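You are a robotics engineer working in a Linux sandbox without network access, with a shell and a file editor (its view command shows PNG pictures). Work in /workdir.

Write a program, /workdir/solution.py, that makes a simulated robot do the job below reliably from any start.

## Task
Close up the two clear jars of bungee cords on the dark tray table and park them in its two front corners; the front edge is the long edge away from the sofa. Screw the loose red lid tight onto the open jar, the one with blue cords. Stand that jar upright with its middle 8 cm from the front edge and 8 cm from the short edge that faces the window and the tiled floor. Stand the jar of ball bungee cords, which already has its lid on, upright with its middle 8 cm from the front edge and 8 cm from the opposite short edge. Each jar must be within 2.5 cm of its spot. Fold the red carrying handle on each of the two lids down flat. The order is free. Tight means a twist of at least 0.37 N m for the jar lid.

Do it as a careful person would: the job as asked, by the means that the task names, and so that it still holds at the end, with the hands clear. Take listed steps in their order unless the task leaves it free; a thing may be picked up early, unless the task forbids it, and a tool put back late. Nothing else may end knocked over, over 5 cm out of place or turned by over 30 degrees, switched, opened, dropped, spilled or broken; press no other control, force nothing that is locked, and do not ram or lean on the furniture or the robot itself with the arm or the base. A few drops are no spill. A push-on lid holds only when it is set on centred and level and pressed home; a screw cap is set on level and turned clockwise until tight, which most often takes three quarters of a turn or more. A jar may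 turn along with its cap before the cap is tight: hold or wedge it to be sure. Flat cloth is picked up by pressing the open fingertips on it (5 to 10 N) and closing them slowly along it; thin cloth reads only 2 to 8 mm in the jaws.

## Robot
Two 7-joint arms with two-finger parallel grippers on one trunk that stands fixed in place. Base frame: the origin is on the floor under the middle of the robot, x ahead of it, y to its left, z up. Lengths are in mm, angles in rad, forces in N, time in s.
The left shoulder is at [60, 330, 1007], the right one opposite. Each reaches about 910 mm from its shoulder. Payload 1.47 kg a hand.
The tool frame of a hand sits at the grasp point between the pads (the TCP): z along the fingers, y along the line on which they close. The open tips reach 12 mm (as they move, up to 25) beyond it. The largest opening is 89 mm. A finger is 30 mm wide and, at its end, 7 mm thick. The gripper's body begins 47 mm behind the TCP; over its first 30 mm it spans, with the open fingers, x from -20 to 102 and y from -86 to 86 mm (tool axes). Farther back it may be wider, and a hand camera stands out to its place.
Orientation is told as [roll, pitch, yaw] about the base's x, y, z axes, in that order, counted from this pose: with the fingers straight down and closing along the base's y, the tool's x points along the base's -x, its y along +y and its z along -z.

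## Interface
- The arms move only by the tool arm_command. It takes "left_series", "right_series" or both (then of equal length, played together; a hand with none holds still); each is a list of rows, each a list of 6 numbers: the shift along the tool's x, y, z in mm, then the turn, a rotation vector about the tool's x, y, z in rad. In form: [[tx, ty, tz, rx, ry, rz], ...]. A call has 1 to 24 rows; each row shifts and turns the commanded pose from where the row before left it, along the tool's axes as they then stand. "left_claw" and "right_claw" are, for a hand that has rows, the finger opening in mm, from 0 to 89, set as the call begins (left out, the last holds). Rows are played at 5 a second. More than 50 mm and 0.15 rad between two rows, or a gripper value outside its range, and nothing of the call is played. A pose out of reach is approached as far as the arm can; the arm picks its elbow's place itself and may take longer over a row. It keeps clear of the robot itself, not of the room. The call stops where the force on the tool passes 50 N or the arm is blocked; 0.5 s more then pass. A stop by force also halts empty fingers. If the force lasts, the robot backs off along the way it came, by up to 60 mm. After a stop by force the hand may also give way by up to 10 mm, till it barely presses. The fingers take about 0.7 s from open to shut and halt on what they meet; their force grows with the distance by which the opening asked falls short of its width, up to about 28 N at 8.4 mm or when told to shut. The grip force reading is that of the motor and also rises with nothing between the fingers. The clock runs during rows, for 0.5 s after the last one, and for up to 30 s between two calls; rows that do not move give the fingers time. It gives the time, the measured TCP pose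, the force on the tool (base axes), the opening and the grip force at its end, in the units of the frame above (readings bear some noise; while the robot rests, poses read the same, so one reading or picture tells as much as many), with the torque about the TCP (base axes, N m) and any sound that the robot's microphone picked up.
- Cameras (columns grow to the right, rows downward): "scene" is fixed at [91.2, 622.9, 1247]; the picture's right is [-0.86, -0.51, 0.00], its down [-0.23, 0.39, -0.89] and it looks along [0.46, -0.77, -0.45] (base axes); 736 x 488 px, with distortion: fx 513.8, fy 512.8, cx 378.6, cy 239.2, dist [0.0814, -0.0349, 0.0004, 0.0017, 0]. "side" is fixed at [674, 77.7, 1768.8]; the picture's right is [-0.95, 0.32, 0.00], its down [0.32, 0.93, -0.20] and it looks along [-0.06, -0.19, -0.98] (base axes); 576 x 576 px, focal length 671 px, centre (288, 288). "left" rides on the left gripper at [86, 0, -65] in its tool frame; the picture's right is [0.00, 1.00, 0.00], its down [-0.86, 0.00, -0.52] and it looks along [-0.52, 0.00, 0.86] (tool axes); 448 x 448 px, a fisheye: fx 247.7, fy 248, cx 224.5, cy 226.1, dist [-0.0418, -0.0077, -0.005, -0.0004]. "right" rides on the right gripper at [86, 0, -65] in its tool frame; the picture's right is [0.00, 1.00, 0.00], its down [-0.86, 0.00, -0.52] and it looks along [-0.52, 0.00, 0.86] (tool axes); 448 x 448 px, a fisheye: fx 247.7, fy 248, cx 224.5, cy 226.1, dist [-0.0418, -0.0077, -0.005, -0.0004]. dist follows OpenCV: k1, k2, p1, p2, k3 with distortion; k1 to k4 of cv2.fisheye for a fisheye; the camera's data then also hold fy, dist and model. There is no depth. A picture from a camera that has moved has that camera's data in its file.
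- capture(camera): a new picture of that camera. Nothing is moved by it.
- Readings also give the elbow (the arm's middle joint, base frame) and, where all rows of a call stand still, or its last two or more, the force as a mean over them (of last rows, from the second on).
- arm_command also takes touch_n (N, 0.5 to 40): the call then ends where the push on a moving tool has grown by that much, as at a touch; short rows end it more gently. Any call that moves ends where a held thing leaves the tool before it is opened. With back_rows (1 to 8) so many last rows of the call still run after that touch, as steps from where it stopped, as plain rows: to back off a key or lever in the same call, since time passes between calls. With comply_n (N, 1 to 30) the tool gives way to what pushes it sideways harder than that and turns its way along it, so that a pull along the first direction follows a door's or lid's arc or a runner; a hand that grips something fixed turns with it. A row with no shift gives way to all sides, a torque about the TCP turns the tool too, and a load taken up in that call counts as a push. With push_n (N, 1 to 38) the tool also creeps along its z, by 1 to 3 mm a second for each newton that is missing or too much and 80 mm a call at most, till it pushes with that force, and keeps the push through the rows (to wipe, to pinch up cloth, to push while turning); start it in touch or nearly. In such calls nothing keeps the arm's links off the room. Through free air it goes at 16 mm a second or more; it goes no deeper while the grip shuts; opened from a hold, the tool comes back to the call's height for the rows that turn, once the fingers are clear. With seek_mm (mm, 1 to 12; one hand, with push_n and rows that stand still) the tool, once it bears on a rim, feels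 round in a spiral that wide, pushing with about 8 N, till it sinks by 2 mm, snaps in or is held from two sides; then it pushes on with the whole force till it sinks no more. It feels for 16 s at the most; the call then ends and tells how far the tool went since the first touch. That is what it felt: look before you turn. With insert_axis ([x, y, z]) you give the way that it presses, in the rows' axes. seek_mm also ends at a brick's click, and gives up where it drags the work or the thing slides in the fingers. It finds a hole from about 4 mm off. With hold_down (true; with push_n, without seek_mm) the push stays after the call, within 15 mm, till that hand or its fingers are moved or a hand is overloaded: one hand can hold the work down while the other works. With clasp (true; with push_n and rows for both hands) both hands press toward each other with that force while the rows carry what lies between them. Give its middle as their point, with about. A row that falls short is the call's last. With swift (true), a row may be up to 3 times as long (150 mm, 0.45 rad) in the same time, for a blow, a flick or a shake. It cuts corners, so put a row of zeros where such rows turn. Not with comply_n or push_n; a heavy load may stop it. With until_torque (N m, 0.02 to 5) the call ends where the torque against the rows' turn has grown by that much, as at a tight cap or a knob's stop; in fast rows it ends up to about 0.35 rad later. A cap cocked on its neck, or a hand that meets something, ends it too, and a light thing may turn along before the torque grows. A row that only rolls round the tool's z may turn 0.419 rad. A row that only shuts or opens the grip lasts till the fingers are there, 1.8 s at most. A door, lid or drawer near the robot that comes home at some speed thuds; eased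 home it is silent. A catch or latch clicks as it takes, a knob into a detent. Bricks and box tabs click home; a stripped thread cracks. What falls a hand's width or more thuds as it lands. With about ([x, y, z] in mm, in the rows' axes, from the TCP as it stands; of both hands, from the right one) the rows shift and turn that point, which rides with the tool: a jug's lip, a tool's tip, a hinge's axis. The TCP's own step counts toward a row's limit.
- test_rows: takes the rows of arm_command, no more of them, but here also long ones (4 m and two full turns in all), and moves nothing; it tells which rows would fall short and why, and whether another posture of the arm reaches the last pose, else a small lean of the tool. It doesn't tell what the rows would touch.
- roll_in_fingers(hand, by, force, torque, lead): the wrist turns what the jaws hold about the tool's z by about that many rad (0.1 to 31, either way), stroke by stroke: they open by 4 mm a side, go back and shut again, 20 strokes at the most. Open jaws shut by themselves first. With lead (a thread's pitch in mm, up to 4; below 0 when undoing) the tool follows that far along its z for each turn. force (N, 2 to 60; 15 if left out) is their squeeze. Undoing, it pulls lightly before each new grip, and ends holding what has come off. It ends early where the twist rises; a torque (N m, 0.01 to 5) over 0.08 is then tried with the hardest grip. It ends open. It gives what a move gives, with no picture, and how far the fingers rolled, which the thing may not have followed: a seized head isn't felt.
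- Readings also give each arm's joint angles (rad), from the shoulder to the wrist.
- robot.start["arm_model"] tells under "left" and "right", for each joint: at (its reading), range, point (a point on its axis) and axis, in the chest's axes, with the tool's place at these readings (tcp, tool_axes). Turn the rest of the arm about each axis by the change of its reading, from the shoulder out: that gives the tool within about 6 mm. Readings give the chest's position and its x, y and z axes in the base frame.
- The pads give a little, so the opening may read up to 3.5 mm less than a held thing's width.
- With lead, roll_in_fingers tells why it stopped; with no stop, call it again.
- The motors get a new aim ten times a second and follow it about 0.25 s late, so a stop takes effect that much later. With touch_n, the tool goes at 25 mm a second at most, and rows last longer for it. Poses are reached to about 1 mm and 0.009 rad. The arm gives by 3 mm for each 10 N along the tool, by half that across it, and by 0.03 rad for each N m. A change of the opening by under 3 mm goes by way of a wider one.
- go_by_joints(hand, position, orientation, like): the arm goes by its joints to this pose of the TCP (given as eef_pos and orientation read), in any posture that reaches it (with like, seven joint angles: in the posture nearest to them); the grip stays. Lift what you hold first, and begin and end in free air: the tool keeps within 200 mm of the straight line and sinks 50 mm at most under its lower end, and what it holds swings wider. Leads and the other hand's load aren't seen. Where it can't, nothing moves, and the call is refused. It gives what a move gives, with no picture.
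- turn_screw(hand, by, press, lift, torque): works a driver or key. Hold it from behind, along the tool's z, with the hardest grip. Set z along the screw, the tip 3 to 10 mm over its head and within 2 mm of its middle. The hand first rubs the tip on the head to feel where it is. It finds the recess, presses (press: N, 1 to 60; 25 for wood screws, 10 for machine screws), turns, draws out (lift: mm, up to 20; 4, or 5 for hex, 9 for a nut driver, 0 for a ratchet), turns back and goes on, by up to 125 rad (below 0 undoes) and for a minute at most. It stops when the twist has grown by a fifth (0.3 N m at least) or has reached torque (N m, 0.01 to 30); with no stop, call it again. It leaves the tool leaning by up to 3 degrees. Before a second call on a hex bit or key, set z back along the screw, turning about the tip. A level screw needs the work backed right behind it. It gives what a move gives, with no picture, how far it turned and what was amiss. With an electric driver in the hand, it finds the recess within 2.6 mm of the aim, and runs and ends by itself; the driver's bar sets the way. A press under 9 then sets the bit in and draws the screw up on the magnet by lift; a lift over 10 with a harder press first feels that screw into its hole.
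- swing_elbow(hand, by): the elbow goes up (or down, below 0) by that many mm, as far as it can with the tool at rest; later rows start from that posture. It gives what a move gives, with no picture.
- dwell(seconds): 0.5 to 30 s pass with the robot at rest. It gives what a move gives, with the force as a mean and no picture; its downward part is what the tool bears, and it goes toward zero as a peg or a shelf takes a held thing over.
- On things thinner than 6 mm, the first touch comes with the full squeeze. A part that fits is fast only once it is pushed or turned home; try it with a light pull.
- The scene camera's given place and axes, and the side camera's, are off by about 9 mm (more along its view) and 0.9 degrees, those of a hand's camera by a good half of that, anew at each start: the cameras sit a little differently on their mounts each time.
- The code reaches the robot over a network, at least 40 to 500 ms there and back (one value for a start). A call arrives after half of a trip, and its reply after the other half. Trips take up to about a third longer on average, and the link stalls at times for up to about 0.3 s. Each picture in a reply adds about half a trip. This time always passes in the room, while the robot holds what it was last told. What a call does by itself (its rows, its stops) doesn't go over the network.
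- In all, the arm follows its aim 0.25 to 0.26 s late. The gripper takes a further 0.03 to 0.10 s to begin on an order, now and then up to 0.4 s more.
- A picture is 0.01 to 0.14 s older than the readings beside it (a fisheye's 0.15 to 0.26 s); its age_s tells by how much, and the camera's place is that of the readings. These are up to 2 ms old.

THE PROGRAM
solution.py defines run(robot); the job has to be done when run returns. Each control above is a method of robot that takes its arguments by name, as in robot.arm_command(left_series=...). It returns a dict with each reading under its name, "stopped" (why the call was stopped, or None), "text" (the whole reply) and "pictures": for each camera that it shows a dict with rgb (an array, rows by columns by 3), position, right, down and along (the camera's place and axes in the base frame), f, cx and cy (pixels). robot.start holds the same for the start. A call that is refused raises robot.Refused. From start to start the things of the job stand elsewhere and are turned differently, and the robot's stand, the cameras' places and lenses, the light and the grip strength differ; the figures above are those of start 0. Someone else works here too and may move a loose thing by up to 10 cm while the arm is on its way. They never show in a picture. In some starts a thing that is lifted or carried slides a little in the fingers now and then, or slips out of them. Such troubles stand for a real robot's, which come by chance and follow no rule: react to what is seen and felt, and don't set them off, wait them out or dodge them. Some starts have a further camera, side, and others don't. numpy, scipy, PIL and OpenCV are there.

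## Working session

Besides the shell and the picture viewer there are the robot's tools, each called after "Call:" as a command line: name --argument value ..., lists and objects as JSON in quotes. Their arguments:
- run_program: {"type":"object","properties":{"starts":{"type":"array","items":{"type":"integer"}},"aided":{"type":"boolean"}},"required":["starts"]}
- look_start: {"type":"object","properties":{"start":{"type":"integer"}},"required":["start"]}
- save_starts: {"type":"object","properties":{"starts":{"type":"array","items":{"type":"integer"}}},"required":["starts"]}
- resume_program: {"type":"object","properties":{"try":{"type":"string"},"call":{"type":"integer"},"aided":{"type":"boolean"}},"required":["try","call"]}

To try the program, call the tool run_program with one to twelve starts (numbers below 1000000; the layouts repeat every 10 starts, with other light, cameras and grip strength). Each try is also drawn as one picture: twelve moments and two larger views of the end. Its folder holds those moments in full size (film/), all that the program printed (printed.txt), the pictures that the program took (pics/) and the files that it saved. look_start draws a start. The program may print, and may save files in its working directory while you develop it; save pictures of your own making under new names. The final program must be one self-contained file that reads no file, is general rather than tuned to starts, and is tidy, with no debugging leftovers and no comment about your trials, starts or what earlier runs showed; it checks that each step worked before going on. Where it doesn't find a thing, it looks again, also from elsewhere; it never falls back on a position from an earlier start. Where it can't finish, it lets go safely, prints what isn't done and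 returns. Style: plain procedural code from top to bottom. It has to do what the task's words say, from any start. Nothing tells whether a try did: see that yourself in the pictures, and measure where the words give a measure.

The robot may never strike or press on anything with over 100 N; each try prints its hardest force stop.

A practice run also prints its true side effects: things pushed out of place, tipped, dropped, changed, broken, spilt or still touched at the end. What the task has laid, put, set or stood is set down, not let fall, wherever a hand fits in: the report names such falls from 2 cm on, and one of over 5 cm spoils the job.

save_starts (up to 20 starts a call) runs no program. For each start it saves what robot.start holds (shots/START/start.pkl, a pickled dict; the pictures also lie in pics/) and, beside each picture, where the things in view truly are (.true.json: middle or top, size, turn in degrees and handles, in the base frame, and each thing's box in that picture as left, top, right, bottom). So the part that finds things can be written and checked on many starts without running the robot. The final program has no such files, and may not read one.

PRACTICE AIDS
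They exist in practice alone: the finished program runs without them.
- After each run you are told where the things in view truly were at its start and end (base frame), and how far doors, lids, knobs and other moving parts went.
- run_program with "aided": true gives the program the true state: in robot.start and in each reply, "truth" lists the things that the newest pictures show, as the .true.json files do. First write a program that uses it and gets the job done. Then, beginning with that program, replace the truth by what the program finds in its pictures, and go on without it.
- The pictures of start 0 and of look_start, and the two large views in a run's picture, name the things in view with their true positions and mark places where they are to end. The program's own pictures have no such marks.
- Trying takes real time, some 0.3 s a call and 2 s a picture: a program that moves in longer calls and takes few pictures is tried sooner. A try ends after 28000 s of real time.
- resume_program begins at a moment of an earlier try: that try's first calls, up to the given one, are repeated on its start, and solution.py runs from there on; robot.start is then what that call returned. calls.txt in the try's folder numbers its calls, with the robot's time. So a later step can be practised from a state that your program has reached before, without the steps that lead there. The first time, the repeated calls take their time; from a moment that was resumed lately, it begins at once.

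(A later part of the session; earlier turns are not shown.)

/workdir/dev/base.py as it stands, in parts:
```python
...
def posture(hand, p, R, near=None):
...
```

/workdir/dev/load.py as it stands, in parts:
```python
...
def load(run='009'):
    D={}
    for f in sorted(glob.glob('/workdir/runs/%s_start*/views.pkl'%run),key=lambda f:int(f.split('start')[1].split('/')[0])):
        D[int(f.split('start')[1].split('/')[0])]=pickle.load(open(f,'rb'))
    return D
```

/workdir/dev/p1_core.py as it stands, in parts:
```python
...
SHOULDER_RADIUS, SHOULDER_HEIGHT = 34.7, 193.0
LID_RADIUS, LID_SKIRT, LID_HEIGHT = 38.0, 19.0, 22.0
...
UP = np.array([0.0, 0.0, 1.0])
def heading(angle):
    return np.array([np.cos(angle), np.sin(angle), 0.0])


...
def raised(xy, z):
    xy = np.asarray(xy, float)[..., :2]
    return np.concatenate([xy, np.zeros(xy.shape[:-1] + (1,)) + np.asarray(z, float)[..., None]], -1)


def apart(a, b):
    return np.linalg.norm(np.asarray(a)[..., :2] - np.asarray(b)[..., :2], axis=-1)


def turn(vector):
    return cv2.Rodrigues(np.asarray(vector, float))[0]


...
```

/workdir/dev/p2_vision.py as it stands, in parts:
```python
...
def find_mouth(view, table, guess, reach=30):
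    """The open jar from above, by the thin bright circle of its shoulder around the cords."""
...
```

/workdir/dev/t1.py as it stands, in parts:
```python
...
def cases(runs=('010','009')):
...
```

```bash
cd /workdir/dev; cat base.py; echo ------; cat t1.py; echo ------; cat load.py; echo -----; cat /tmp/d.py; cat mk.sh
```

```text
import numpy as np, cv2, pickle
from scipy.spatial.transform import Rotation as Rot
from scipy.optimize import least_squares
np.set_printoptions(precision=2, suppress=True, linewidth=160)
R0 = np.diag([-1., 1., -1.])
UP = np.array([0, 0, 1.])
class S: pass
def note(r):
    S.last = r
    return r
def pose(hand, r=None):
    r = r or S.last
    return np.array(r[hand + '_eef_pos'], float), Rot.from_euler('xyz', r[hand + '_orientation']).as_matrix() @ R0
def joints(hand): return np.array(S.last[hand + '_joint angles'])
def rpy(R):
    import warnings
    with warnings.catch_warnings():
        warnings.simplefilter('ignore')
        return Rot.from_matrix(R @ R0).as_euler('xyz').tolist()
def rotz(a): return Rot.from_rotvec([0, 0, a]).as_matrix()
def aim(az, tilt, cam_up=False):
    """fingers lean by tilt from straight down toward azimuth az"""
    R = rotz(az) @ Rot.from_rotvec([0, -tilt, 0]).as_matrix() @ R0
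    return R @ rotz(np.pi) if cam_up else R
def fk(hand, q):
    m = S.model[hand]
    R = np.eye(3); t = np.array([0, 0, 1007.]); pts = []; axes = []
    for p, a, d in zip(np.array(m['point']), np.array(m['axis']), q - np.array(m['at'])):
        pts.append(R @ p + t); axes.append(R @ a)
        Q = cv2.Rodrigues(a / np.linalg.norm(a) * d)[0]
        t = t + R @ (p - Q @ p); R = R @ Q
    return R @ np.array(m['tcp']) + t, R @ np.array(m['tool_axes']).T, np.array(pts), np.array(axes)
def ik(hand, p, R, q0, it=80):
    lim = np.array(S.model[hand]['range']); q = np.array(q0, float)
    for i in range(it):
        P, Q, pts, ax = fk(hand, q)
        e = np.r_[(p - P) / 300, Rot.from_matrix(R @ Q.T).as_rotvec()]
        if np.abs(e).max() < 3e-4: return q
        J = np.vstack([np.cross(ax, P - pts).T / 300, ax.T])
        dq = J.T @ np.linalg.solve(J @ J.T + 1e-3 * np.eye(6), e)
        q = np.clip(q + dq * min(1, .4 / np.abs(dq).max()), lim[:, 0] + .08, lim[:, 1] - .08)
    return None
def rows_to(p0, Ra, way, step=40., turn=.13):
    rows = []
    for p1, Rb in way:
        v = Rot.from_matrix(Ra.T @ Rb).as_rotvec()
        n = int(max(1, np.ceil(np.linalg.norm(p1 - p0) / step), np.ceil(np.linalg.norm(v) / turn)))
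        for k in range(n):
            Rk = Ra @ Rot.from_rotvec(v * k / n).as_matrix()
            rows.append(np.r_[Rk.T @ (p1 - p0) / n, v / n].tolist())
        p0, Ra = np.array(p1, float), Rb
    return rows
def show(tag, hand, r=None):
    r = r or S.last
    print(tag, 't', r['time'], hand, r[hand + '_eef_pos'], r[hand + '_orientation'], 'F', r[hand + '_wrist_force'], 'T', r[hand + '_wrist_torque'], 'w', r[hand + '_grip_width'], r[hand + '_gripper_force'], 'q', np.round(r[hand + '_joint angles'], 2).tolist(), 'stop', r['stopped'])
def move(hand, p, R=None, step=40., turn=.13, claw=None, **kw):
    p0, Ra = pose(hand)
    rows = rows_to(p0, Ra, [(np.array(p, float), Ra if R is None else R)], step, turn)
    if claw is not None: kw[hand + '_claw'] = claw
    for i in range(0, len(rows), 24):
        r = note(S.robot.arm_command(**{hand + '_series': rows[i:i + 24]}, **kw))
        if r['stopped']: break
    return r
def grip(hand, w, n=4):
    return note(S.robot.arm_command(**{hand + '_series': [[0] * 6] * n, hand + '_claw': w}))
def jump(hand, p, R, like=None):
    kw = {} if like is None else {'like': [float(a) for a in like]}
    return note(S.robot.go_by_joints(hand=hand, position=[float(a) for a in p], orientation=rpy(R), **kw))
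def snap(cam):
    r = S.robot.capture(camera=cam)
    if 'left_eef_pos' in r: S.last = r
    for t in r.get('truth') or []: S.T[t['name'] + ('' if t['name'] != 'jar lid' else '')] = t
    return r['pictures'][cam]
def begin(robot):
    S.robot = robot; S.last = robot.start; S.T = {}
    S.model = robot.start.get('arm_model')
    for t in robot.start.get('truth') or []: S.T[t['name']] = t
def posture(hand, p, R, near=None):
    lim = np.array(S.model[hand]['range']); sh = np.array(S.model[hand]['point'][0])
    side = 1 if hand == 'right' else -1
    w = p - 250 * R[:, 2]; az = side * np.arctan2(w[1] - sh[1], w[0] - sh[0])
    best = None
    for sw in (0, -.7, .7):
        for q7 in (0, -2.4, 2.4):
            q = ik(hand, p, R, [az - .7 * sw, .7, sw, 1.6, 0, .5, q7])
            if q is None: continue
            m = np.minimum(q - lim[:, 0], lim[:, 1] - q)
            c = (np.maximum(0, .6 - m) ** 2).sum() * 8 + .3 * q[2] ** 2 + .1 * q[4] ** 2 + (0 if near is None else .02 * ((q - near) ** 2).sum())
            if best is None or c < best[0]: best = c, q
    return None if best is None else best[1]
def hop(hand, p, R):
    p = np.array(p, float); q = posture(hand, p, R, joints(hand))

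    return jump(hand, p, R, q)
def radial(hand, xy):
    return np.arctan2(xy[1] - (330 if hand == 'left' else -330), xy[0] - 60)
def fine(hand, p, R=None, n=2):
    for i in range(n):
        p0, Ra = pose(hand)
        rows = rows_to(p0, Ra, [(np.array(p, float), Ra if R is None else R)]) + [[0] * 6]
        note(S.robot.arm_command(**{hand + '_series': rows}))
def brief(tag, hand):
    r = S.last
    print(tag, r[hand + '_eef_pos'], 'yaw', r[hand + '_orientation'][2], 'F', r[hand + '_wrist_force'], 'T', r[hand + '_wrist_torque'], 'w', r[hand + '_grip_width'], (r['stopped'] or '')[:90], [v for k, v in r.items() if 'sound' in k or 'hear' in k])
------
exec(open('p1_core.py').read()+open('p2_vision.py').read())
from load import *
import time
np.set_printoptions(precision=1,suppress=True,linewidth=170)
HB=np.array([[0,s*48,-3,19] for s in(1,-1)]+[[0,s*52,-30,24] for s in(1,-1)]+[[0,s*66,-62,24] for s in(1,-1)],float)
def mk(v,m):
    V=make_view(v['pic'],m); p,R=v['pose']; V.free=free_pixels(V,np.c_[HB[:,:3]@R.T+p,HB[:,3]]); V.tag=v['tag']; return V
import os
if os.path.exists('mounts.pkl'): M=pickle.load(open('mounts.pkl','rb'))
else:
    M={}
    for run in ('010','009'):
        for s,d in load(run).items():
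            for h in ('left','right'):
                M[run,s,h]=fit_mount([d['start']['pictures'][h]]+[v['pic'] for v in d['views'] if v['hand']==h and (v['tag'][0]=='s' or run=='009')])
    pickle.dump(M,open('mounts.pkl','wb'))
def cases(runs=('010','009')):
    for run in runs:
        for s,d in load(run).items():
            for h in ('left','right'):
                T=d['views'][0]['truth']
                tr=SimpleNamespace(table=np.r_[T['tray table']['top'],0],blue=np.array(T['blue-cord bungee jar']['centre']),ball=np.array(T['ball bungee jar']['centre']),lid=np.array(T['blue-cord bungee jar handle']['pivot']))
                st=dict(pic=d['start']['pictures'][h],tag='start',pose=(np.array(d['start'][h+'_eef_pos']),np.diag([-1.,1,-1])))
                yield '%s %d %s'%(run,s,h[0]),tr,[mk(v,M[run,s,h]) for v in [st]+d['views'] if v.get('hand',h)==h]
------
import pickle,glob,numpy as np
def load(run='009'):
    D={}
    for f in sorted(glob.glob('/workdir/runs/%s_start*/views.pkl'%run),key=lambda f:int(f.split('start')[1].split('/')[0])):
        D[int(f.split('start')[1].split('/')[0])]=pickle.load(open(f,'rb'))
    return D
-----
exec(open('t1.py').read())
for name,tr,V in cases():
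    t=time.time(); t0=find_table(V[:1]); t1=time.time()-t
    sv=[v for v in V[1:] if v.tag[0]=='s']
    tb=find_table(sv,t0)
    L=[]
    for v in V:
        ls=find_lids(v,tr.table)
        L.append(' '.join('%s%.1f/%d'%('J' if j else 'T',apart(p,tr.ball if j else tr.lid),q*10) for p,j,q in ls))
    c=locate_open_jar(sv,tr.table,[raised(tr.lid,660),raised(tr.ball,857)])
    ms=[find_mouth(v,tr.table,tr.blue+[7,-9,0]) for v in V if v.tag.startswith('blue')]
    print(name,(t0-tr.table)[:3],(tb-tr.table)*[1,1,1,57],tiled_side(sv,tb),'jar',(c[0]-tr.blue)[:2],'mouth',*['%s %.2f %.2f'%((p-tr.blue)[:2],a,b) for p,a,b in ms])
    if name[:3]=='010': print('       ',' | '.join(L))
#!/bin/sh
cd /workdir/dev; cat "$@" > ../solution.py
```

```bash
cd /workdir/dev; time PYTHONPATH=/workdir/dev python3 /tmp/d.py 2>&1 | tail -60
```

```text
Traceback (most recent call last):
  File "/tmp/d.py", line 1, in <module>
    exec(open('t1.py').read())
    ~~~~^^^^^^^^^^^^^^^^^^^^^^
  File "<string>", line 1, in <module>
  File "<string>", line 9, in <module>
ModuleNotFoundError: No module named 'cv2'
real	0m0.060s
user	0m0.056s
sys	0m0.008s
```

```bash
cd /workdir/dev; echo $PYTHONPATH; which python3; time python3 - < /tmp/d.py 2>&1 | tail -60
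```

```text
/bin/python3
010 0 l [-3.2  2.8 -4. ] [-0.8 -1.2  0.5  0.1] 1 jar [-23.  12.] mouth [-1.5 -0.5] 0.93 1.00
        T1.1/10 | T0.2/10 J2.7/8 | T1.0/10 J2.0/8 | T0.9/10 J2.7/8 | T0.8/10 J1.7/6 | J1.6/10 T0.9/10 | J2.2/10
010 0 r [-5.2 -5.2  2. ] [-0.8 -3.   0.  -0.5] 1 jar [-23.  -6.] mouth [ 0.  -0.5] 0.94 1.00
        J1.4/9 T1.7/6 | T0.5/8 J1.8/7 | T1.9/10 J1.7/8 | J1.8/10 T1.9/8 | J0.7/10 T1.2/10 | T0.6/10 J2.0/10 | J0.3/10
010 5 l [-2.2  5.5 -5. ] [ 5.5  4.2 -9.   0.2] 1 jar [-19.  18.] mouth [-1.   0.5] 0.84 1.00
        T0.4/8 J1.8/8 | T1.1/10 J4.0/8 | T0.3/9 J0.9/9 | J4.6/10 T2.2/10 | J2.3/10 T1.0/10 | J2.9/10 T0.6/10 | J1.9/10
010 5 r [-6.2 -3.5  2.8] [-0.2 -3.   0.8  0.2] 1 jar [-19.  -6.] mouth [-0.5  0. ] 0.86 1.00
        T3.7/5 | J1.2/7 T0.2/7 | T1.2/10 J1.8/7 | J0.4/10 T1.3/8 | J0.3/10 T1.6/10 | T0.7/10 J0.3/10 | J0.2/10
010 6 l [-2.  1. -3.] [ 6.   1.  -6.2  0.4] 1 jar [-28.   6.] mouth [ 0.5 -1.5] 0.89 1.00
        T2.3/7 | T2.7/9 J2.4/8 | T2.7/8 J2.8/8 | T1.7/10 J0.7/7 | T2.3/10 J1.7/7 | J1.9/10 T1.9/10 | J1.4/10
010 6 r [-6.  -5.8  2.5] [ 0.  -4.2  0.  -0.1] 1 jar [-22. -12.] mouth [ 0. -1.] 0.55 1.00
        J1.1/9 | T1.7/9 J2.0/7 | T0.5/10 J2.1/8 | J1.5/10 T3.4/8 | T0.8/10 J0.8/10 | T0.9/10 J1.1/10 | J1.0/10
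010 12 l [-2.5  3.2 -8. ] [ 5.2  2.  -7.8  0.6] 1 jar [22. 12.] mouth [ 0.5 -0.5] 0.80 1.00
        T2.0/9 | T2.5/10 J1.3/9 | J1.1/10 T3.9/10 | J1.8/10 T1.1/10 | J0.6/10 T1.3/8 | J1.0/10 T1.8/10 | J1.1/10
010 12 r [-4.5 -3.2  0. ] [ 0.2 -3.8 -0.8  0.4] 1 jar [ -8. -18.] mouth [ 0.  -0.5] 0.83 1.00
        J0.7/7 T3.6/6 | T2.3/8 J1.5/8 | J1.1/10 T0.9/7 | J1.4/8 T2.8/5 | J0.8/10 | T0.7/10 J2.3/6 | J0.2/10
010 13 l [-7.8  1.2  1.2] [ 2.8  2.5 -6.5  0.6] 1 jar [ 16. -14.] mouth [-2.5 -1. ] 0.89 1.00
        T2.2/10 | T2.0/10 J3.6/8 | J2.7/10 T2.9/10 | J3.1/10 T1.8/9 | J2.3/10 T2.0/10 | J2.6/10 T2.3/10 | J2.1/10
010 13 r [-5.  -4.5  1. ] [-1.5 -4.  -1.   0.2] 1 jar [10. 22.] mouth [-0.5 -1. ] 0.82 1.00
        T3.8/8 J2.4/7 | J2.1/10 T2.7/9 | J1.7/10 T1.0/10 | J1.4/10 | J0.6/10 T1.3/6 | T1.6/10 J0.5/10 | J0.7/10
009 0 l [-6.8  2.8 -1.8] [ 0.5 -3.5  5.   0.1] 1 jar [-23.   0.] mouth [ 0. -1.] 0.93 1.00 [ 0. -1.] 0.55 1.00
009 0 r [-6.2 -5.2  7.2] [-1.8 -3.2  6.8 -0.6] 1 jar [-23. -12.] mouth [-1.5  2. ] 0.43 1.00 [-0.5 -1. ] 0.37 1.00
009 2 l [-3.2  0.2 -8. ] [-0.2 -3.2  1.5  0.2] 1 jar [-8.  6.] mouth [ 0. -1.] 0.96 1.00 [-0.5 -1. ] 0.67 1.00
009 2 r [-6.8 -2.5  1.5] [-1.5 -2.8  1.  -0.7] 1 jar [-20.  12.] mouth [-1.  -0.5] 0.91 1.00 [-1. -1.] 0.69 1.00
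009 4 l [-3.8  1.  -5. ] [ 0.2 -2.2  0.2 -0.1] 1 jar [16.  8.] mouth [-0.5  0. ] 0.87 1.00 [ 0.5 -0.5] 0.60 1.00
009 4 r [-5.2 -5.2  1.5] [ 0.8 -3.5  1.2  0.1] 1 jar [-8. 26.] mouth [ 1. -1.] 0.92 1.00 [ 0.  -0.5] 0.57 1.00
009 5 l [ -3.    5.  -11.8] [ 2.2 -1.5 -6.2 -0.9] 1 jar [-13.  18.] mouth [1.5 2. ] 0.45 1.00 [ 2.5 -2. ] 0.36 1.00
009 5 r [-3.8 -3.2 -1. ] [ 1.2 -1.2 -4.  -0.5] 1 jar [  5. -24.] mouth [0.5 1.5] 0.74 1.00 [1.5 2.5] 0.54 1.00
009 6 l [-4.   1.5  1. ] [ 4.8  0.2 -2.2  1.1] 1 jar [-28.   6.] mouth [-0.5 -1.5] 0.79 1.00 [ 0.  -1.5] 0.49 1.00
009 6 r [-10.8  -6.5  10. ] [-1.5 -2.8  9.5  0.2] 1 jar [-28.   0.] mouth [0.  1.5] 0.38 0.98 [-1.  0.] 0.33 1.00
009 7 l [-5.5  2.8 -1.5] [ 4.5  1.2 -4.   0.6] 1 jar [  3. -30.] mouth [ 0.  -0.5] 0.91 1.00 [ 0.  -0.5] 0.71 0.99
009 7 r [-3.8 -5.2 -1.2] [ 0.5 -5.5 -2.8 -0.1] 1 jar [ 15. -18.] mouth [-0.5 -2. ] 0.68 0.99 [ 0.  -3.5] 0.48 1.00
009 8 l [-8.  1.  0.] [-2.8 -2.   1.  -0.6] 1 jar [2. 0.] mouth [-2.5  0. ] 0.87 1.00 [-2.5 -1. ] 0.56 1.00
009 8 r [-5.8 -4.   4.8] [-1.8 -3.5  5.8  0.2] 1 jar [ 20. -12.] mouth [-2.5 -0.5] 0.71 1.00 [-1.5 -1.5] 0.46 1.00
009 9 l [-4.5  3.2 -2.5] [ 4.2  2.  -4.   0.8] 1 jar [16.  7.] mouth [ 0. -1.] 0.86 1.00 [ 0. -1.] 0.63 1.00
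009 9 r [-11.   -2.8   4.5] [ 0.2 -1.8  2.8 -0.1] 1 jar [28. -5.] mouth [0.5 1.5] 0.83 1.00 [1.5 0.5] 0.61 1.00
009 11 l [-4.5  3.5 -1.8] [ 3.5  0.  -2.5  1.4] 1 jar [20.  6.] mouth [-0.5 -1.5] 0.91 1.00 [-1. -1.] 0.71 1.00
009 11 r [-6.  -3.2  0. ] [-0.5 -1.8 -0.5  0.6] 1 jar [26.  6.] mouth [ 0.5 -0.5] 0.85 1.00 [1. 0.] 0.63 1.00
009 16 l [-2.8  2.2 -3. ] [ 4.   3.8 -4.   0.6] 1 jar [-28.   0.] mouth [ 0. -1.] 0.86 1.00 [ 0. -2.] 0.66 1.00
009 16 r [-5.8  0.5  0.5] [-1.  -0.2  2.8 -1.3] 1 jar [-28.  -6.] mouth [ 2. -1.] 0.47 1.00 [2.5 1.5] 0.35 1.00
real	2m29.443s
user	3m19.492s
sys	0m3.402s
```

```bash
cd /workdir/dev; cat e3.py; python3 - <<'E'
import pickle,numpy as np
np.set_printoptions(precision=2,suppress=True,linewidth=150)
s=pickle.load(open('/workdir/shots/0/start.pkl','rb'))
m=s['arm_model']['right']
print(m.keys()); print(np.array(m['range']).T); print(np.array(m['point'])); print(np.array(m['axis'])); print(m['at'],m['tcp'])
print([k for k in s])
from load import *
for run in ('009',):
  for k,d in load(run).items():
    T=d['views'][0]['truth']
    b=np.array(T['blue-cord bungee jar']['centre']);l=np.array(T['blue-cord bungee jar handle']['pivot']);t=np.array(T['tray table']['top'])
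    print(k,t[:2],b[:2],'lid rL %.0f'%np.hypot(*(l[:2]-[60,330])),'blue rR %.0f'%np.hypot(*(b[:2]-[60,-330])), 'ball rR %.0f'%np.hypot(*(b[:2]+[30,-180]-[60,-330])))
E
ls /workdir/runs | tail -30 | tr '\n' ' '
```

```text
def run(robot):
    begin(robot)
    T = S.T
    Z = [[0] * 6]
    def cmd(tag, rows, **kw):
        note(robot.arm_command(left_series=rows, **kw)); brief(tag, 'left'); print('      R', S.last['right_wrist_force'], S.last['right_wrist_torque'])
    grip('left', 89); move('left', pose('left')[0] + [0, 0, 70]); grip('left', 0); snap('left'); snap('scene')
    h = T['blue-cord bungee jar handle']; c = np.array(h['pivot']); a = np.array(h['axis']); f = np.cross(UP, a)
    Ra = pose('left')[1]
    y = f if Ra[:, 1] @ f > 0 else -f
    R = np.array([np.cross(y, -UP), y, -UP]).T; R = Rot.from_matrix(R).as_matrix()
    fine('left', c + 18 * f + [0, 0, 70], R)
    move('left', c + 18 * f + [0, 0, 15], touch_n=2, step=5); brief('top', 'left'); snap('left')
    tip = pose('left')[0][2] - c[2] - 1; print('tip', tip)
    fine('left', c + 18 * f + [0, 0, tip + 14], R)
    move('left', c - 10 * f + [0, 0, tip + 14], touch_n=2, step=2); brief('wrong', 'left'); print((pose('left')[0] - c) @ f); snap('scene'); print(T['blue-cord bungee jar handle'])
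    move('left', c + 18 * f + [0, 0, tip + 14]); move('left', c + 18 * f + [0, 0, tip + 45]); move('left', c - 25 * f + [0, 0, tip + 45]); fine('left', c - 25 * f + [0, 0, tip + 14], R)
    for s in (-10, -5, 0, 5, 10, 15, 20):
        p0, Ra = pose('left')
        cmd(s, rows_to(p0, Ra, [(c + s * f + [0, 0, tip + 14], R)], step=1.5) + Z * 3)
    snap('scene'); print(T['blue-cord bungee jar handle']); snap('left')
    fine('left', c + 28 * f + [0, 0, tip + 20], R)
    move('left', c + 28 * f + [0, 0, tip - 3], touch_n=3, step=2); brief('press', 'left'); print(pose('left')[0][2] - c[2] - tip)
    move('left', c + 28 * f + [0, 0, tip + 60]); snap('left'); snap('scene'); print(T['blue-cord bungee jar handle'])
    grip('left', 89); snap('left')
dict_keys(['at', 'range', 'point', 'axis', 'slides', 'tcp', 'tool_axes'])
[[-3.05 -2.02 -3.05 -0.05 -3.05 -1.66 -3.05]
 [ 3.05  2.06  3.05  3.16  3.05  3.11  3.05]]
[[  60.  -330.     0. ]
 [  60.  -330.     0. ]
 [  19.7 -505.   231.5]
 [  61.8 -483.9  254.8]
 [ 343.2 -281.7  311.5]
 [ 343.2 -281.7  311.5]
 [ 400.5 -231.8  214.5]]
[[ 0.    0.    1.  ]
 [-0.97  0.22  0.  ]
 [-0.14 -0.6   0.79]
 [-0.58  0.69  0.42]
 [ 0.75  0.66 -0.04]
 [-0.66  0.75 -0.  ]
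 [ 0.   -0.   -1.  ]]
[1.3446, -0.65991, -0.76131, 2.12581, -0.4372, 1.53153, -2.42391] [400.5, -231.8, 64.7]
['stopped', 'text', 'time', 'left_eef_pos', 'left_orientation', 'left_wrist_force', 'left_wrist_torque', 'left_grip_width', 'left_gripper_force', 'left_joint angles', 'left_elbow', 'right_eef_pos', 'right_orientation', 'right_wrist_force', 'right_wrist_torque', 'right_grip_width', 'right_gripper_force', 'right_joint angles', 'right_elbow', 'chest position', 'chest axes', 'pictures', 'arm_model']
0 [657. -50.] [768. -20.] lid rL 709 blue rR 773 ball rR 749
2 [657.  50.] [657. 176.] lid rL 561 blue rR 783 ball rR 707
4 [657.   0.] [657. -44.] lid rL 615 blue rR 662 ball rR 636
5 [707. -50.] [796. -20.] lid rL 736 blue rR 799 ball rR 777
6 [707.  50.] [841.  80.] lid rL 755 blue rR 882 ball rR 843
7 [657.   0.] [724.  30.] lid rL 652 blue rR 755 ball rR 717
8 [657. -50.] [719. -20.] lid rL 663 blue rR 728 ball rR 701
9 [657. -50.] [657. -69.] lid rL 626 blue rR 652 ball rR 632
11 [707.  50.] [655.  80.] lid rL 573 blue rR 723 ball rR 666
16 [707.  50.] [841.  80.] lid rL 755 blue rR 882 ball rR 843
002_start1 003_start3 004_start3 005_start3 006_start3 007_start3 008_start3 009_start0 009_start11 009_start16 009_start2 009_start4 009_start5 009_start6 009_start7 009_start8 009_start9 010_start0 010_start12 010_start13 010_start5 010_start6 
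```

```bash
cd /workdir/dev; cat > /tmp/d.py <<'E'
exec(open('t1.py').read())
C=list(cases(('010',)))
# shoulder radius / height
for name,tr,V in C:
    out=[]
    for v in V:
        if v.tag=='start': continue
        off=apart(v.at,tr.blue)
        p,a,b=find_mouth(v,tr.table,tr.blue+[7,-9,0],20)
        out.append('%s off%d %s %.2f %.1f'%(v.tag,off,(p-tr.blue)[:2],a,b))
    print(name,' | '.join(out))
for H in (185,189,193,197):
  row=[]
  for dr in (-1,-.5,0,.5,1):
    SHOULDER_HEIGHT=H; SHOULDER_RADIUS=34.7*(400-H)/(400-193)+dr
    r=[find_mouth(v,tr.table,tr.blue,8) for name,tr,V in C for v in V if v.tag in('blue',)]
    r2=[(find_mouth(v,tr.table,tr.blue,8),tr,v) for name,tr,V in C for v in V if v.tag[0]=='s' and apart(v.at,tr.blue)<140]
    row.append('%.1f: %.2f %.2f %.1f'%(SHOULDER_RADIUS,np.mean([x[1] for x in r]),np.mean([x[0][1] for x in r2]),np.mean([(x[0]-tr.blue)[:2]@(tr.blue-v.at)[:2]/apart(tr.blue,v.at) for x,tr,v in r2])))
  print(H,' | '.join(row))
E
time python3 - < /tmp/d.py 2>&1 | tail -60
```

```text
010 0 l s0 off301 [  8.5 -15.5] 0.25 1.0 | s1 off269 [ 12.  -19.5] 0.21 1.0 | s2 off239 [ -9. -29.] 0.24 1.0 | s3 off64 [-2.5  0. ] 0.53 1.0 | blue off16 [-1.5 -0.5] 0.93 1.0 | ball off146 [8.5 9. ] 0.19 0.7
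010 0 r s0 off323 [14.5  7. ] 0.18 1.0 | s1 off237 [ 8.5 -3.5] 0.24 1.0 | s2 off285 [ 0. -5.] 0.25 1.0 | s3 off96 [ 0.5 -1. ] 0.33 1.0 | blue off5 [ 0.  -0.5] 0.94 1.0 | ball off185 [ 11.5 -25.5] 0.21 1.0
010 5 l s0 off273 [12.5 -0.5] 0.23 1.0 | s1 off244 [ -6.5 -13. ] 0.23 1.0 | s2 off218 [ 5.  -9.5] 0.23 1.0 | s3 off42 [-1.  1.] 0.67 1.0 | blue off18 [-1.   0.5] 0.84 1.0 | ball off133 [-0.5  1.5] 0.19 1.0
010 5 r s0 off310 [-3. -7.] 0.19 1.0 | s1 off225 [-10.5  -6. ] 0.23 1.0 | s2 off284 [-2.5 -3.5] 0.20 1.0 | s3 off90 [ 0. -1.] 0.36 1.0 | blue off29 [-0.5  0. ] 0.86 1.0 | ball off179 [ -1.5 -26.5] 0.24 1.0
010 6 l s0 off320 [-10. -21.] 0.21 1.0 | s1 off287 [ -9.5 -22.5] 0.19 1.0 | s2 off252 [-6.5  1. ] 0.20 1.0 | s3 off81 [ 3.  -2.5] 0.26 1.0 | blue off5 [ 0.5 -1.5] 0.89 1.0 | ball off156 [-6. 11.] 0.19 1.0
010 6 r s0 off350 [-5.5 -4. ] 0.21 1.0 | s1 off265 [ 24.5 -26.5] 0.22 1.0 | s2 off302 [-2.5 -8. ] 0.20 1.0 | s3 off114 [ 3.  -0.5] 0.23 1.0 | blue off34 [ 0. -1.] 0.55 1.0 | ball off183 [ 20. -16.] 0.23 1.0
010 12 l s0 off167 [ 9.5 -4. ] 0.19 1.0 | s1 off270 [-13.  -16.5] 0.18 1.0 | s2 off97 [-0.5  1.5] 0.29 1.0 | s3 off86 [ 1.5 -2.5] 0.32 1.0 | blue off12 [ 0.5 -0.5] 0.80 1.0 | ball off179 [ -0.5 -17.5] 0.16 0.3
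010 12 r s0 off308 [-4.  -3.5] 0.26 1.0 | s1 off111 [-1.5  0. ] 0.39 1.0 | s2 off352 [ 23.  -27.5] 0.17 0.8 | s3 off175 [ 0.5 -1. ] 0.20 1.0 | blue off23 [ 0.  -0.5] 0.83 1.0 | ball off175 [ -2.  -16.5] 0.19 0.9
010 13 l s0 off174 [ 7. -4.] 0.22 1.0 | s1 off235 [3.5 9.5] 0.23 1.0 | s2 off136 [-2.  2.] 0.30 1.0 | s3 off57 [-1.5 -1.5] 0.47 1.0 | blue off14 [-2.5 -1. ] 0.89 1.0 | ball off182 [ -7.  -27.5] 0.18 0.6
010 13 r s0 off280 [-5.  -4.5] 0.28 1.0 | s1 off119 [ 3.  -1.5] 0.30 1.0 | s2 off312 [  6. -10.] 0.19 1.0 | s3 off146 [-1.   0.5] 0.25 1.0 | blue off19 [-0.5 -1. ] 0.82 1.0 | ball off183 [  5.5 -18. ] 0.22 1.0
185 35.0: 0.58 0.35 2.4 | 35.5: 0.81 0.38 2.3 | 36.0: 0.85 0.34 2.3 | 36.5: 0.66 0.29 2.6 | 37.0: 0.43 0.28 2.7
189 34.4: 0.59 0.33 1.5 | 34.9: 0.81 0.38 1.0 | 35.4: 0.84 0.36 0.9 | 35.9: 0.64 0.30 0.6 | 36.4: 0.43 0.28 1.2
193 33.7: 0.61 0.32 -0.1 | 34.2: 0.82 0.37 -0.5 | 34.7: 0.83 0.37 -0.4 | 35.2: 0.64 0.32 -1.0 | 35.7: 0.43 0.29 -0.1
197 33.0: 0.62 0.31 -1.4 | 33.5: 0.83 0.36 -1.8 | 34.0: 0.83 0.38 -1.9 | 34.5: 0.63 0.33 -2.3 | 35.0: 0.43 0.29 -2.2
real	0m35.968s
user	0m33.606s
sys	0m1.286s
```

```bash
cd /workdir/dev; sed -i 's/^SHOULDER_RADIUS, SHOULDER_HEIGHT = .*/SHOULDER_RADIUS, SHOULDER_HEIGHT = 34.6, 192.0/' p1_core.py
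cat > p3_motion.py <<'E'


# ---------------------------------------------------------------- the arms

OTHER = {"left": "right", "right": "left"}
LEFTWARD = {"left": 1, "right": -1}
FINGERS_DOWN = np.diag([-1.0, 1.0, -1.0])
STILL = [0.0] * 6
OPEN, SHUT = 89.0, 0.0
OPEN_TIPS, SHUT_TIPS = 12.3, 24.5       # how far the fingertips reach beyond the TCP
CRUISE, ALOFT = 295.0, 385.0            # TCP over the table for straight moves and for joint moves

# Balls (x, y, z, radius) that cover a gripper with open fingers, in its tool frame.
HAND_BALLS = np.array([[x, side * y, z, radius] for side in (1, -1) for x, y, z, radius in (
    (0, 48, -1, 17), (0, 54, -28, 22), (0, 62, -64, 26), (0, 25, -70, 28),
    (42, 12, -70, 26), (80, 10, -68, 25), (0, 10, -115, 42), (0, 0, -170, 48))], float)


class Setback(Exception):
    """A step did not work: the robot lets go, looks again and takes it up anew."""


def order(job, control, **arguments):
    """Calls a control, keeps its readings and tells why it stopped early, if it did."""
    try:
        job.now = getattr(job.robot, control)(**arguments)
    except job.robot.Refused as refusal:
        raise Setback(f"{control} was refused: {refusal}")
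    return job.now["stopped"]


def reading(job, hand, name):
    return np.array(job.now[f"{hand}_{name}"], float)


def tool(job, hand):
    turned = Rotation.from_euler("xyz", reading(job, hand, "orientation")).as_matrix()
    return reading(job, hand, "eef_pos"), turned @ FINGERS_DOWN


def aim(azimuth, tilt, roll=np.pi):
    """Tool axes with the fingers leaning from straight down toward an azimuth.

    With a roll of pi the camera is on the far, upper side; with 0 it is below.
    """
    return turn(UP * azimuth) @ turn([0, -tilt, 0]) @ FINGERS_DOWN @ turn(UP * roll)


def shoulder(job, hand):
    return np.array(job.now["chest position"]) + job.model[hand]["point"][0]


def bearing(job, hand, point):
    x, y, _ = raised(point, 0) - shoulder(job, hand)
    return np.arctan2(y, x)


def chain(job, hand, angles):
    """TCP, tool axes, joint points and joint axes for each row of joint angles."""
    model = job.model[hand]
    axes = np.tile(np.array(job.now["chest axes"], float).T, (len(angles), 1, 1))
    origin = np.array(job.now["chest position"], float)
    points, spins = [], []
    for point, axis, change in zip(np.array(model["point"]), np.array(model["axis"]), (angles - model["at"]).T):
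        points.append(axes @ point + origin)
        spins.append(axes @ axis)
        axes = axes @ Rotation.from_rotvec(np.outer(change, axis)).as_matrix()
        origin = points[-1] - axes @ point
    return (axes @ model["tcp"] + origin, axes @ np.array(model["tool_axes"]).T,
            np.stack(points, 1), np.stack(spins, 1))


def solve(job, hand, places, axes, angles, rounds):
    """Joint angles near the given ones for each pose, and whether they reach it."""
    low, high = np.array(job.model[hand]["range"]).T
    for _ in range(rounds):
        tcp, tool_axes, points, spins = chain(job, hand, angles)
        twist = Rotation.from_matrix(axes @ tool_axes.transpose(0, 2, 1)).as_rotvec()
        error = np.hstack([(places - tcp) / 300, twist])
        jacobian = np.concatenate([np.cross(spins, tcp[:, None] - points) / 300, spins], 2)
        normal = jacobian.transpose(0, 2, 1) @ jacobian + 2e-3 * np.eye(6)
        step = (jacobian @ np.linalg.solve(normal, error[..., None]))[..., 0]
        step /= np.maximum(1, np.abs(step).max(1, keepdims=True) / 0.4)
        angles = np.clip(angles + step, low + 0.08, high - 0.08)
    return angles, np.abs(error).max(1) < 3e-3


def arm_balls(job, hand, angles, load=np.zeros((0, 4))):
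    """Balls that cover the forearm, the gripper and its load, for each row of joint angles."""
    tcp, axes, points, _ = chain(job, hand, angles)
    own = np.vstack([HAND_BALLS, load])
    links = [points[:, 3] + share * (points[:, 4] - points[:, 3]) for share in np.linspace(0, 1, 6)]
    centres = np.concatenate([np.stack(links + [points[:, 6]], 1),
                              own[:, :3] @ axes.transpose(0, 2, 1) + tcp[:, None]], 1)
    radii = np.r_[[52.0] * 7, own[:, 3]]
    return np.concatenate([centres, np.broadcast_to(radii[:, None], centres.shape[:2] + (1,))], 2)


def present_balls(job, hand):
    return arm_balls(job, hand, reading(job, hand, "joint angles")[None])[0]


def awkwardness(job, hand, angles, target, load):
    """A cost for each posture: joints near their ends, things or the other arm near."""
    low, high = np.array(job.model[hand]["range"]).T
    cost = 8 * (np.maximum(0, 0.55 - np.minimum(angles - low, high - angles)) ** 2).sum(1)
    cost += 0.3 * angles[:, 2] ** 2 + 0.1 * angles[:, 4] ** 2
    balls = arm_balls(job, hand, angles, load)
    for thing in job.things:
        if thing is not target and thing.at is not None:
            gap = (np.hypot(np.maximum(0, apart(balls, thing.at) - LID_RADIUS),
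                            np.maximum(0, balls[..., 2] - job.table[2] - thing.height)) - balls[..., 3]).min(1)
            cost += np.where(gap < 5, np.inf, (np.maximum(0, 35 - gap) / 15) ** 2)
    other = present_balls(job, OTHER[hand])
    gap = (np.linalg.norm(balls[:, :, None, :3] - other[:, :3], axis=-1) - balls[..., 3:] - other[:, 3]).min((1, 2))
    return cost + np.where(gap < -10, np.inf, (np.maximum(0, 30 - gap) / 20) ** 2)


def best_way(job, hand, ways, costs, afresh=False, target=None, load=np.zeros((0, 4))):
    """The best of several ways, each a list of poses joined by straight moves.

    They begin from the arm's present posture or, afresh, in any posture. The result has
    the way's index, its cost (infinite if none can be gone) and the posture it begins in.
    """
    if afresh:
        seeds = [(n, [-LEFTWARD[hand] * bearing(job, hand, way[0][0] - 250 * way[0][1][:, 2]) - 0.7 * swing,
                      0.7, swing, 1.6, 0, 0.5, roll])
                 for n, way in enumerate(ways) for swing in (0, -0.7, 0.7) for roll in (0, -2.4, 2.4)]
    else:
        seeds = [(n, reading(job, hand, "joint angles")) for n in range(len(ways))]
    index, angles = (np.array(part) for part in zip(*seeds))
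    lead = [] if afresh else [tool(job, hand)]
    places, axes = (np.array([[pose[part] for pose in lead + way] for way in ways])[index] for part in (0, 1))
    first, reached = solve(job, hand, places[:, 0], axes[:, 0], angles, 40 if afresh else 1)
    angles, cost = first, np.zeros(len(index))
    if afresh:
        cost = np.where(reached, awkwardness(job, hand, first, target, load), np.inf)
    for k in range(1, places.shape[1]):
        shift = places[:, k] - places[:, k - 1]
        twist = Rotation.from_matrix(axes[:, k - 1].transpose(0, 2, 1) @ axes[:, k]).as_rotvec()
        steps = int(max(np.linalg.norm(shift, axis=1).max() / 35, np.linalg.norm(twist, axis=1).max() / 0.25)) + 1
        for share in np.arange(1, steps + 1) / steps:
            live = np.isfinite(cost)
            if live.any():
                angles = angles.copy()
                angles[live], reached = solve(
                    job, hand, (places[:, k - 1] + share * shift)[live],
                    (axes[:, k - 1] @ Rotation.from_rotvec(share * twist).as_matrix())[live], angles[live], 7)
                here = np.where(reached, awkwardness(job, hand, angles[live], target, load), np.inf)
                cost[live] = np.maximum(cost[live], here)
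    cost = cost + np.asarray(costs)[index]
    best = cost.argmin()
    return SimpleNamespace(index=index[best], way=ways[index[best]], cost=cost[best], posture=first[best])


def play(job, hand, rows, claw=None, **options):
    if claw is not None:
        options[f"{hand}_claw"] = claw
    for first in range(0, len(rows), 24):
        stopped = order(job, "arm_command", **{f"{hand}_series": rows[first:first + 24]}, **options)
        if stopped:
            return stopped
    return None


def glide(job, hand, way, step=40.0, **options):
    """Straight moves through the poses; tells why they stopped early, if they did."""
    place, axes = tool(job, hand)
    rows = []
    for next_place, next_axes in way:
        twist = Rotation.from_matrix(axes.T @ next_axes).as_rotvec()
        count = int(max(np.linalg.norm(next_place - place) / step, np.linalg.norm(twist) / 0.13)) + 1
        for n in range(count):
            shift = (axes @ turn(twist * n / count)).T @ (next_place - place)
            rows.append((np.r_[shift, twist] / count).tolist())
        place, axes = next_place, next_axes
    return play(job, hand, rows, **options)


def missed_by(job, hand, pose):
    place, axes = tool(job, hand)
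    return max(np.linalg.norm(place - pose[0]), 120 * Rotation.from_matrix(axes.T @ pose[1]).magnitude())


def move(job, hand, way, within=8.0, step=40.0, **options):
    """Goes along a way through free air and makes sure that the hand has arrived."""
    for attempt in range(4):
        stopped = glide(job, hand, way[-1:] if attempt else way, step, **options)
        miss = missed_by(job, hand, way[-1])
        if stopped or miss > 40:
            raise Setback(f"the {hand} hand was held up on its way ({stopped or 'out of reach'})")
        if miss < within:
            return
    if miss > within + 4:
        raise Setback(f"the {hand} hand does not reach its pose")


def shifted(pose, shift):
    return pose[0] + shift, pose[1]


def lifted(job, pose, height):
    return raised(pose[0], max(pose[0][2], job.table[2] + height)), pose[1]


def set_fingers(job, hand, opening):
    play(job, hand, [STILL] * 5, claw=opening)
    return float(reading(job, hand, "grip_width"))


def rise(job, hand):
    """Takes the empty hand up to where it can change its posture safely."""
    pose = tool(job, hand)
    if pose[0][2] < job.table[2] + ALOFT - 15:
        inward = -heading(bearing(job, hand, pose[0]))
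        pulls = np.arange(0, 201, 40)
        ways = [[lifted(job, shifted(pose, low * inward), CRUISE), lifted(job, shifted(pose, high * inward), ALOFT)]
                for low in pulls[:2] for high in pulls]
        plan = best_way(job, hand, ways, [(low + high / 5) / 20 for low in pulls[:2] for high in pulls])
        move(job, hand, plan.way, within=25)


def hop(job, hand, pose, posture):
    """Goes by the joints to a pose high over the table."""
    rise(job, hand)
    with warnings.catch_warnings():
        warnings.simplefilter("ignore")
        orientation = Rotation.from_matrix(pose[1] @ FINGERS_DOWN).as_euler("xyz")
    stopped = order(job, "go_by_joints", hand=hand, position=pose[0].tolist(),
                    orientation=orientation.tolist(), like=posture.tolist())
    if stopped or missed_by(job, hand, pose) > 25:
        raise Setback(f"the {hand} arm did not get to its new posture ({stopped})")


def hop_to_best(job, hand, poses, costs):
    plan = best_way(job, hand, [[pose] for pose in poses], costs, afresh=True)
    if not np.isfinite(plan.cost):
        raise Setback(f"the {hand} arm has no posture for the next pose")
    hop(job, hand, plan.way[0], plan.posture)


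def park(job, hand):
    """Takes the hand out to its own side, high and clear of the table."""
    place = raised(shoulder(job, hand) + [390, 120 * LEFTWARD[hand], 0], job.table[2] + ALOFT + 35)
    pose = place, aim(0.3 * LEFTWARD[hand], 0.54)
    if missed_by(job, hand, pose) > 30:
        hop_to_best(job, hand, [pose], [0])


def travel(job, hand, ways, costs, **options):
    """Rises, crosses over the things and goes the best of the ways; returns that plan."""
    for _ in range(2):
        start = lifted(job, tool(job, hand), CRUISE)
        plan = best_way(job, hand, [[start, lifted(job, way[0], CRUISE)] + way for way in ways], costs, **options)
        if np.isfinite(plan.cost):
            move(job, hand, plan.way[:3], step=30.0 if job.held[hand] else 45.0)
            return plan
        if job.held[hand]:
            break
        park(job, hand)
    raise Setback(f"the {hand} hand finds no clear way")
E
cat > /tmp/d.py <<'E'
exec(open('p1_core.py').read()+open('p2_vision.py').read()+open('p3_motion.py').read())
import pickle,time
np.set_printoptions(precision=2,suppress=True,linewidth=170)
s=pickle.load(open('/workdir/shots/0/start.pkl','rb'))
job=SimpleNamespace(now=dict(s),model=s['arm_model'],things=[],table=np.array([657,0,660,0.]))
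job.now['left_joint angles']=[-1.2,.5,0,1.6,0,.5,0]
h='right'
def gp(xy,az,back=0,lift=0,tilt=1.28): return raised(xy,800+lift)-(3+back)*heading(az),aim(az,tilt,0)
for xy in ([657,-69],[768,-20],[820,80],[841,80],[600,0],[536,212],[586,262],[536,-212],[536,-262],[586,-162]):
    xy=np.array(xy,float); out=[]
    for off in (-.6,-.3,.3,.5,.7,.9,1.1,1.3):
        az=bearing(job,h,xy)+off
        t=time.time()
        pl=best_way(job,h,[[gp(xy,az,100,245),gp(xy,az,100),gp(xy,az)]],[0],afresh=True)
        out.append('%.1f:%.1f'%(off,pl.cost))
        if off==.5: q=pl.posture
    print(xy,'%.0f'%apart(xy,shoulder(job,h)),*out,q,'%.2fs'%(time.time()-t))
E
python3 - < /tmp/d.py
```

```text
[657. -69.] 651 -0.6:0.5 -0.3:0.8 0.3:0.8 0.5:0.5 0.7:0.4 0.9:0.3 1.1:0.2 1.3:0.1 [ 0.24 -0.07 -0.12  2.29  1.82  0.78  0.94] 0.20s
[768. -20.] 773 -0.6:0.4 -0.3:0.6 0.3:0.6 0.5:0.5 0.7:0.3 0.9:0.2 1.1:0.2 1.3:inf [-0.07  0.3   0.31  1.84  1.75  0.63  1.01] 0.06s
[820.  80.] 863 -0.6:0.3 -0.3:0.6 0.3:0.6 0.5:0.4 0.7:inf 0.9:inf 1.1:inf 1.3:inf [0.01 0.62 0.44 1.44 1.49 0.48 1.2 ] 0.05s
[841.  80.] 882 -0.6:inf -0.3:0.6 0.3:0.6 0.5:inf 0.7:inf 0.9:inf 1.1:inf 1.3:inf [0.04 0.69 0.43 1.34 1.42 0.48 1.26] 0.05s
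[600.   0.] 633 -0.6:0.5 -0.3:0.8 0.3:0.8 0.5:0.5 0.7:0.4 0.9:0.3 1.1:0.2 1.3:0.1 [-0.17 -0.14  0.39  2.36  1.83  0.85  0.95] 0.18s
[536. 212.] 721 -0.6:0.4 -0.3:0.7 0.3:0.7 0.5:0.5 0.7:0.3 0.9:0.2 1.1:0.2 1.3:0.2 [0.47 0.14 0.14 2.05 1.82 0.72 0.97] 0.19s
[586. 262.] 792 -0.6:0.4 -0.3:0.5 0.3:0.5 0.5:0.4 0.7:0.3 0.9:0.2 1.1:inf 1.3:inf [0.34 0.37 0.35 1.77 1.71 0.6  1.03] 0.05s
[ 536. -212.] 490 -0.6:0.5 -0.3:1.5 0.3:1.5 0.5:0.8 0.7:0.4 0.9:0.3 1.1:0.2 1.3:0.2 [ 0.18 -0.69 -0.37  2.79  1.5   0.69  1.07] 0.15s
[ 536. -262.] 481 -0.6:0.5 -0.3:1.7 0.3:1.7 0.5:0.9 0.7:0.4 0.9:0.3 1.1:0.2 1.3:0.2 [ 0.05 -0.74 -0.37  2.82  1.47  0.7   1.09] 0.16s
[ 586. -162.] 552 -0.6:0.5 -0.3:0.9 0.3:0.9 0.5:0.6 0.7:0.4 0.9:0.3 1.1:0.2 1.3:0.2 [-0.48 -0.43  0.33  2.61  1.77  1.01  1.  ] 0.16s
```

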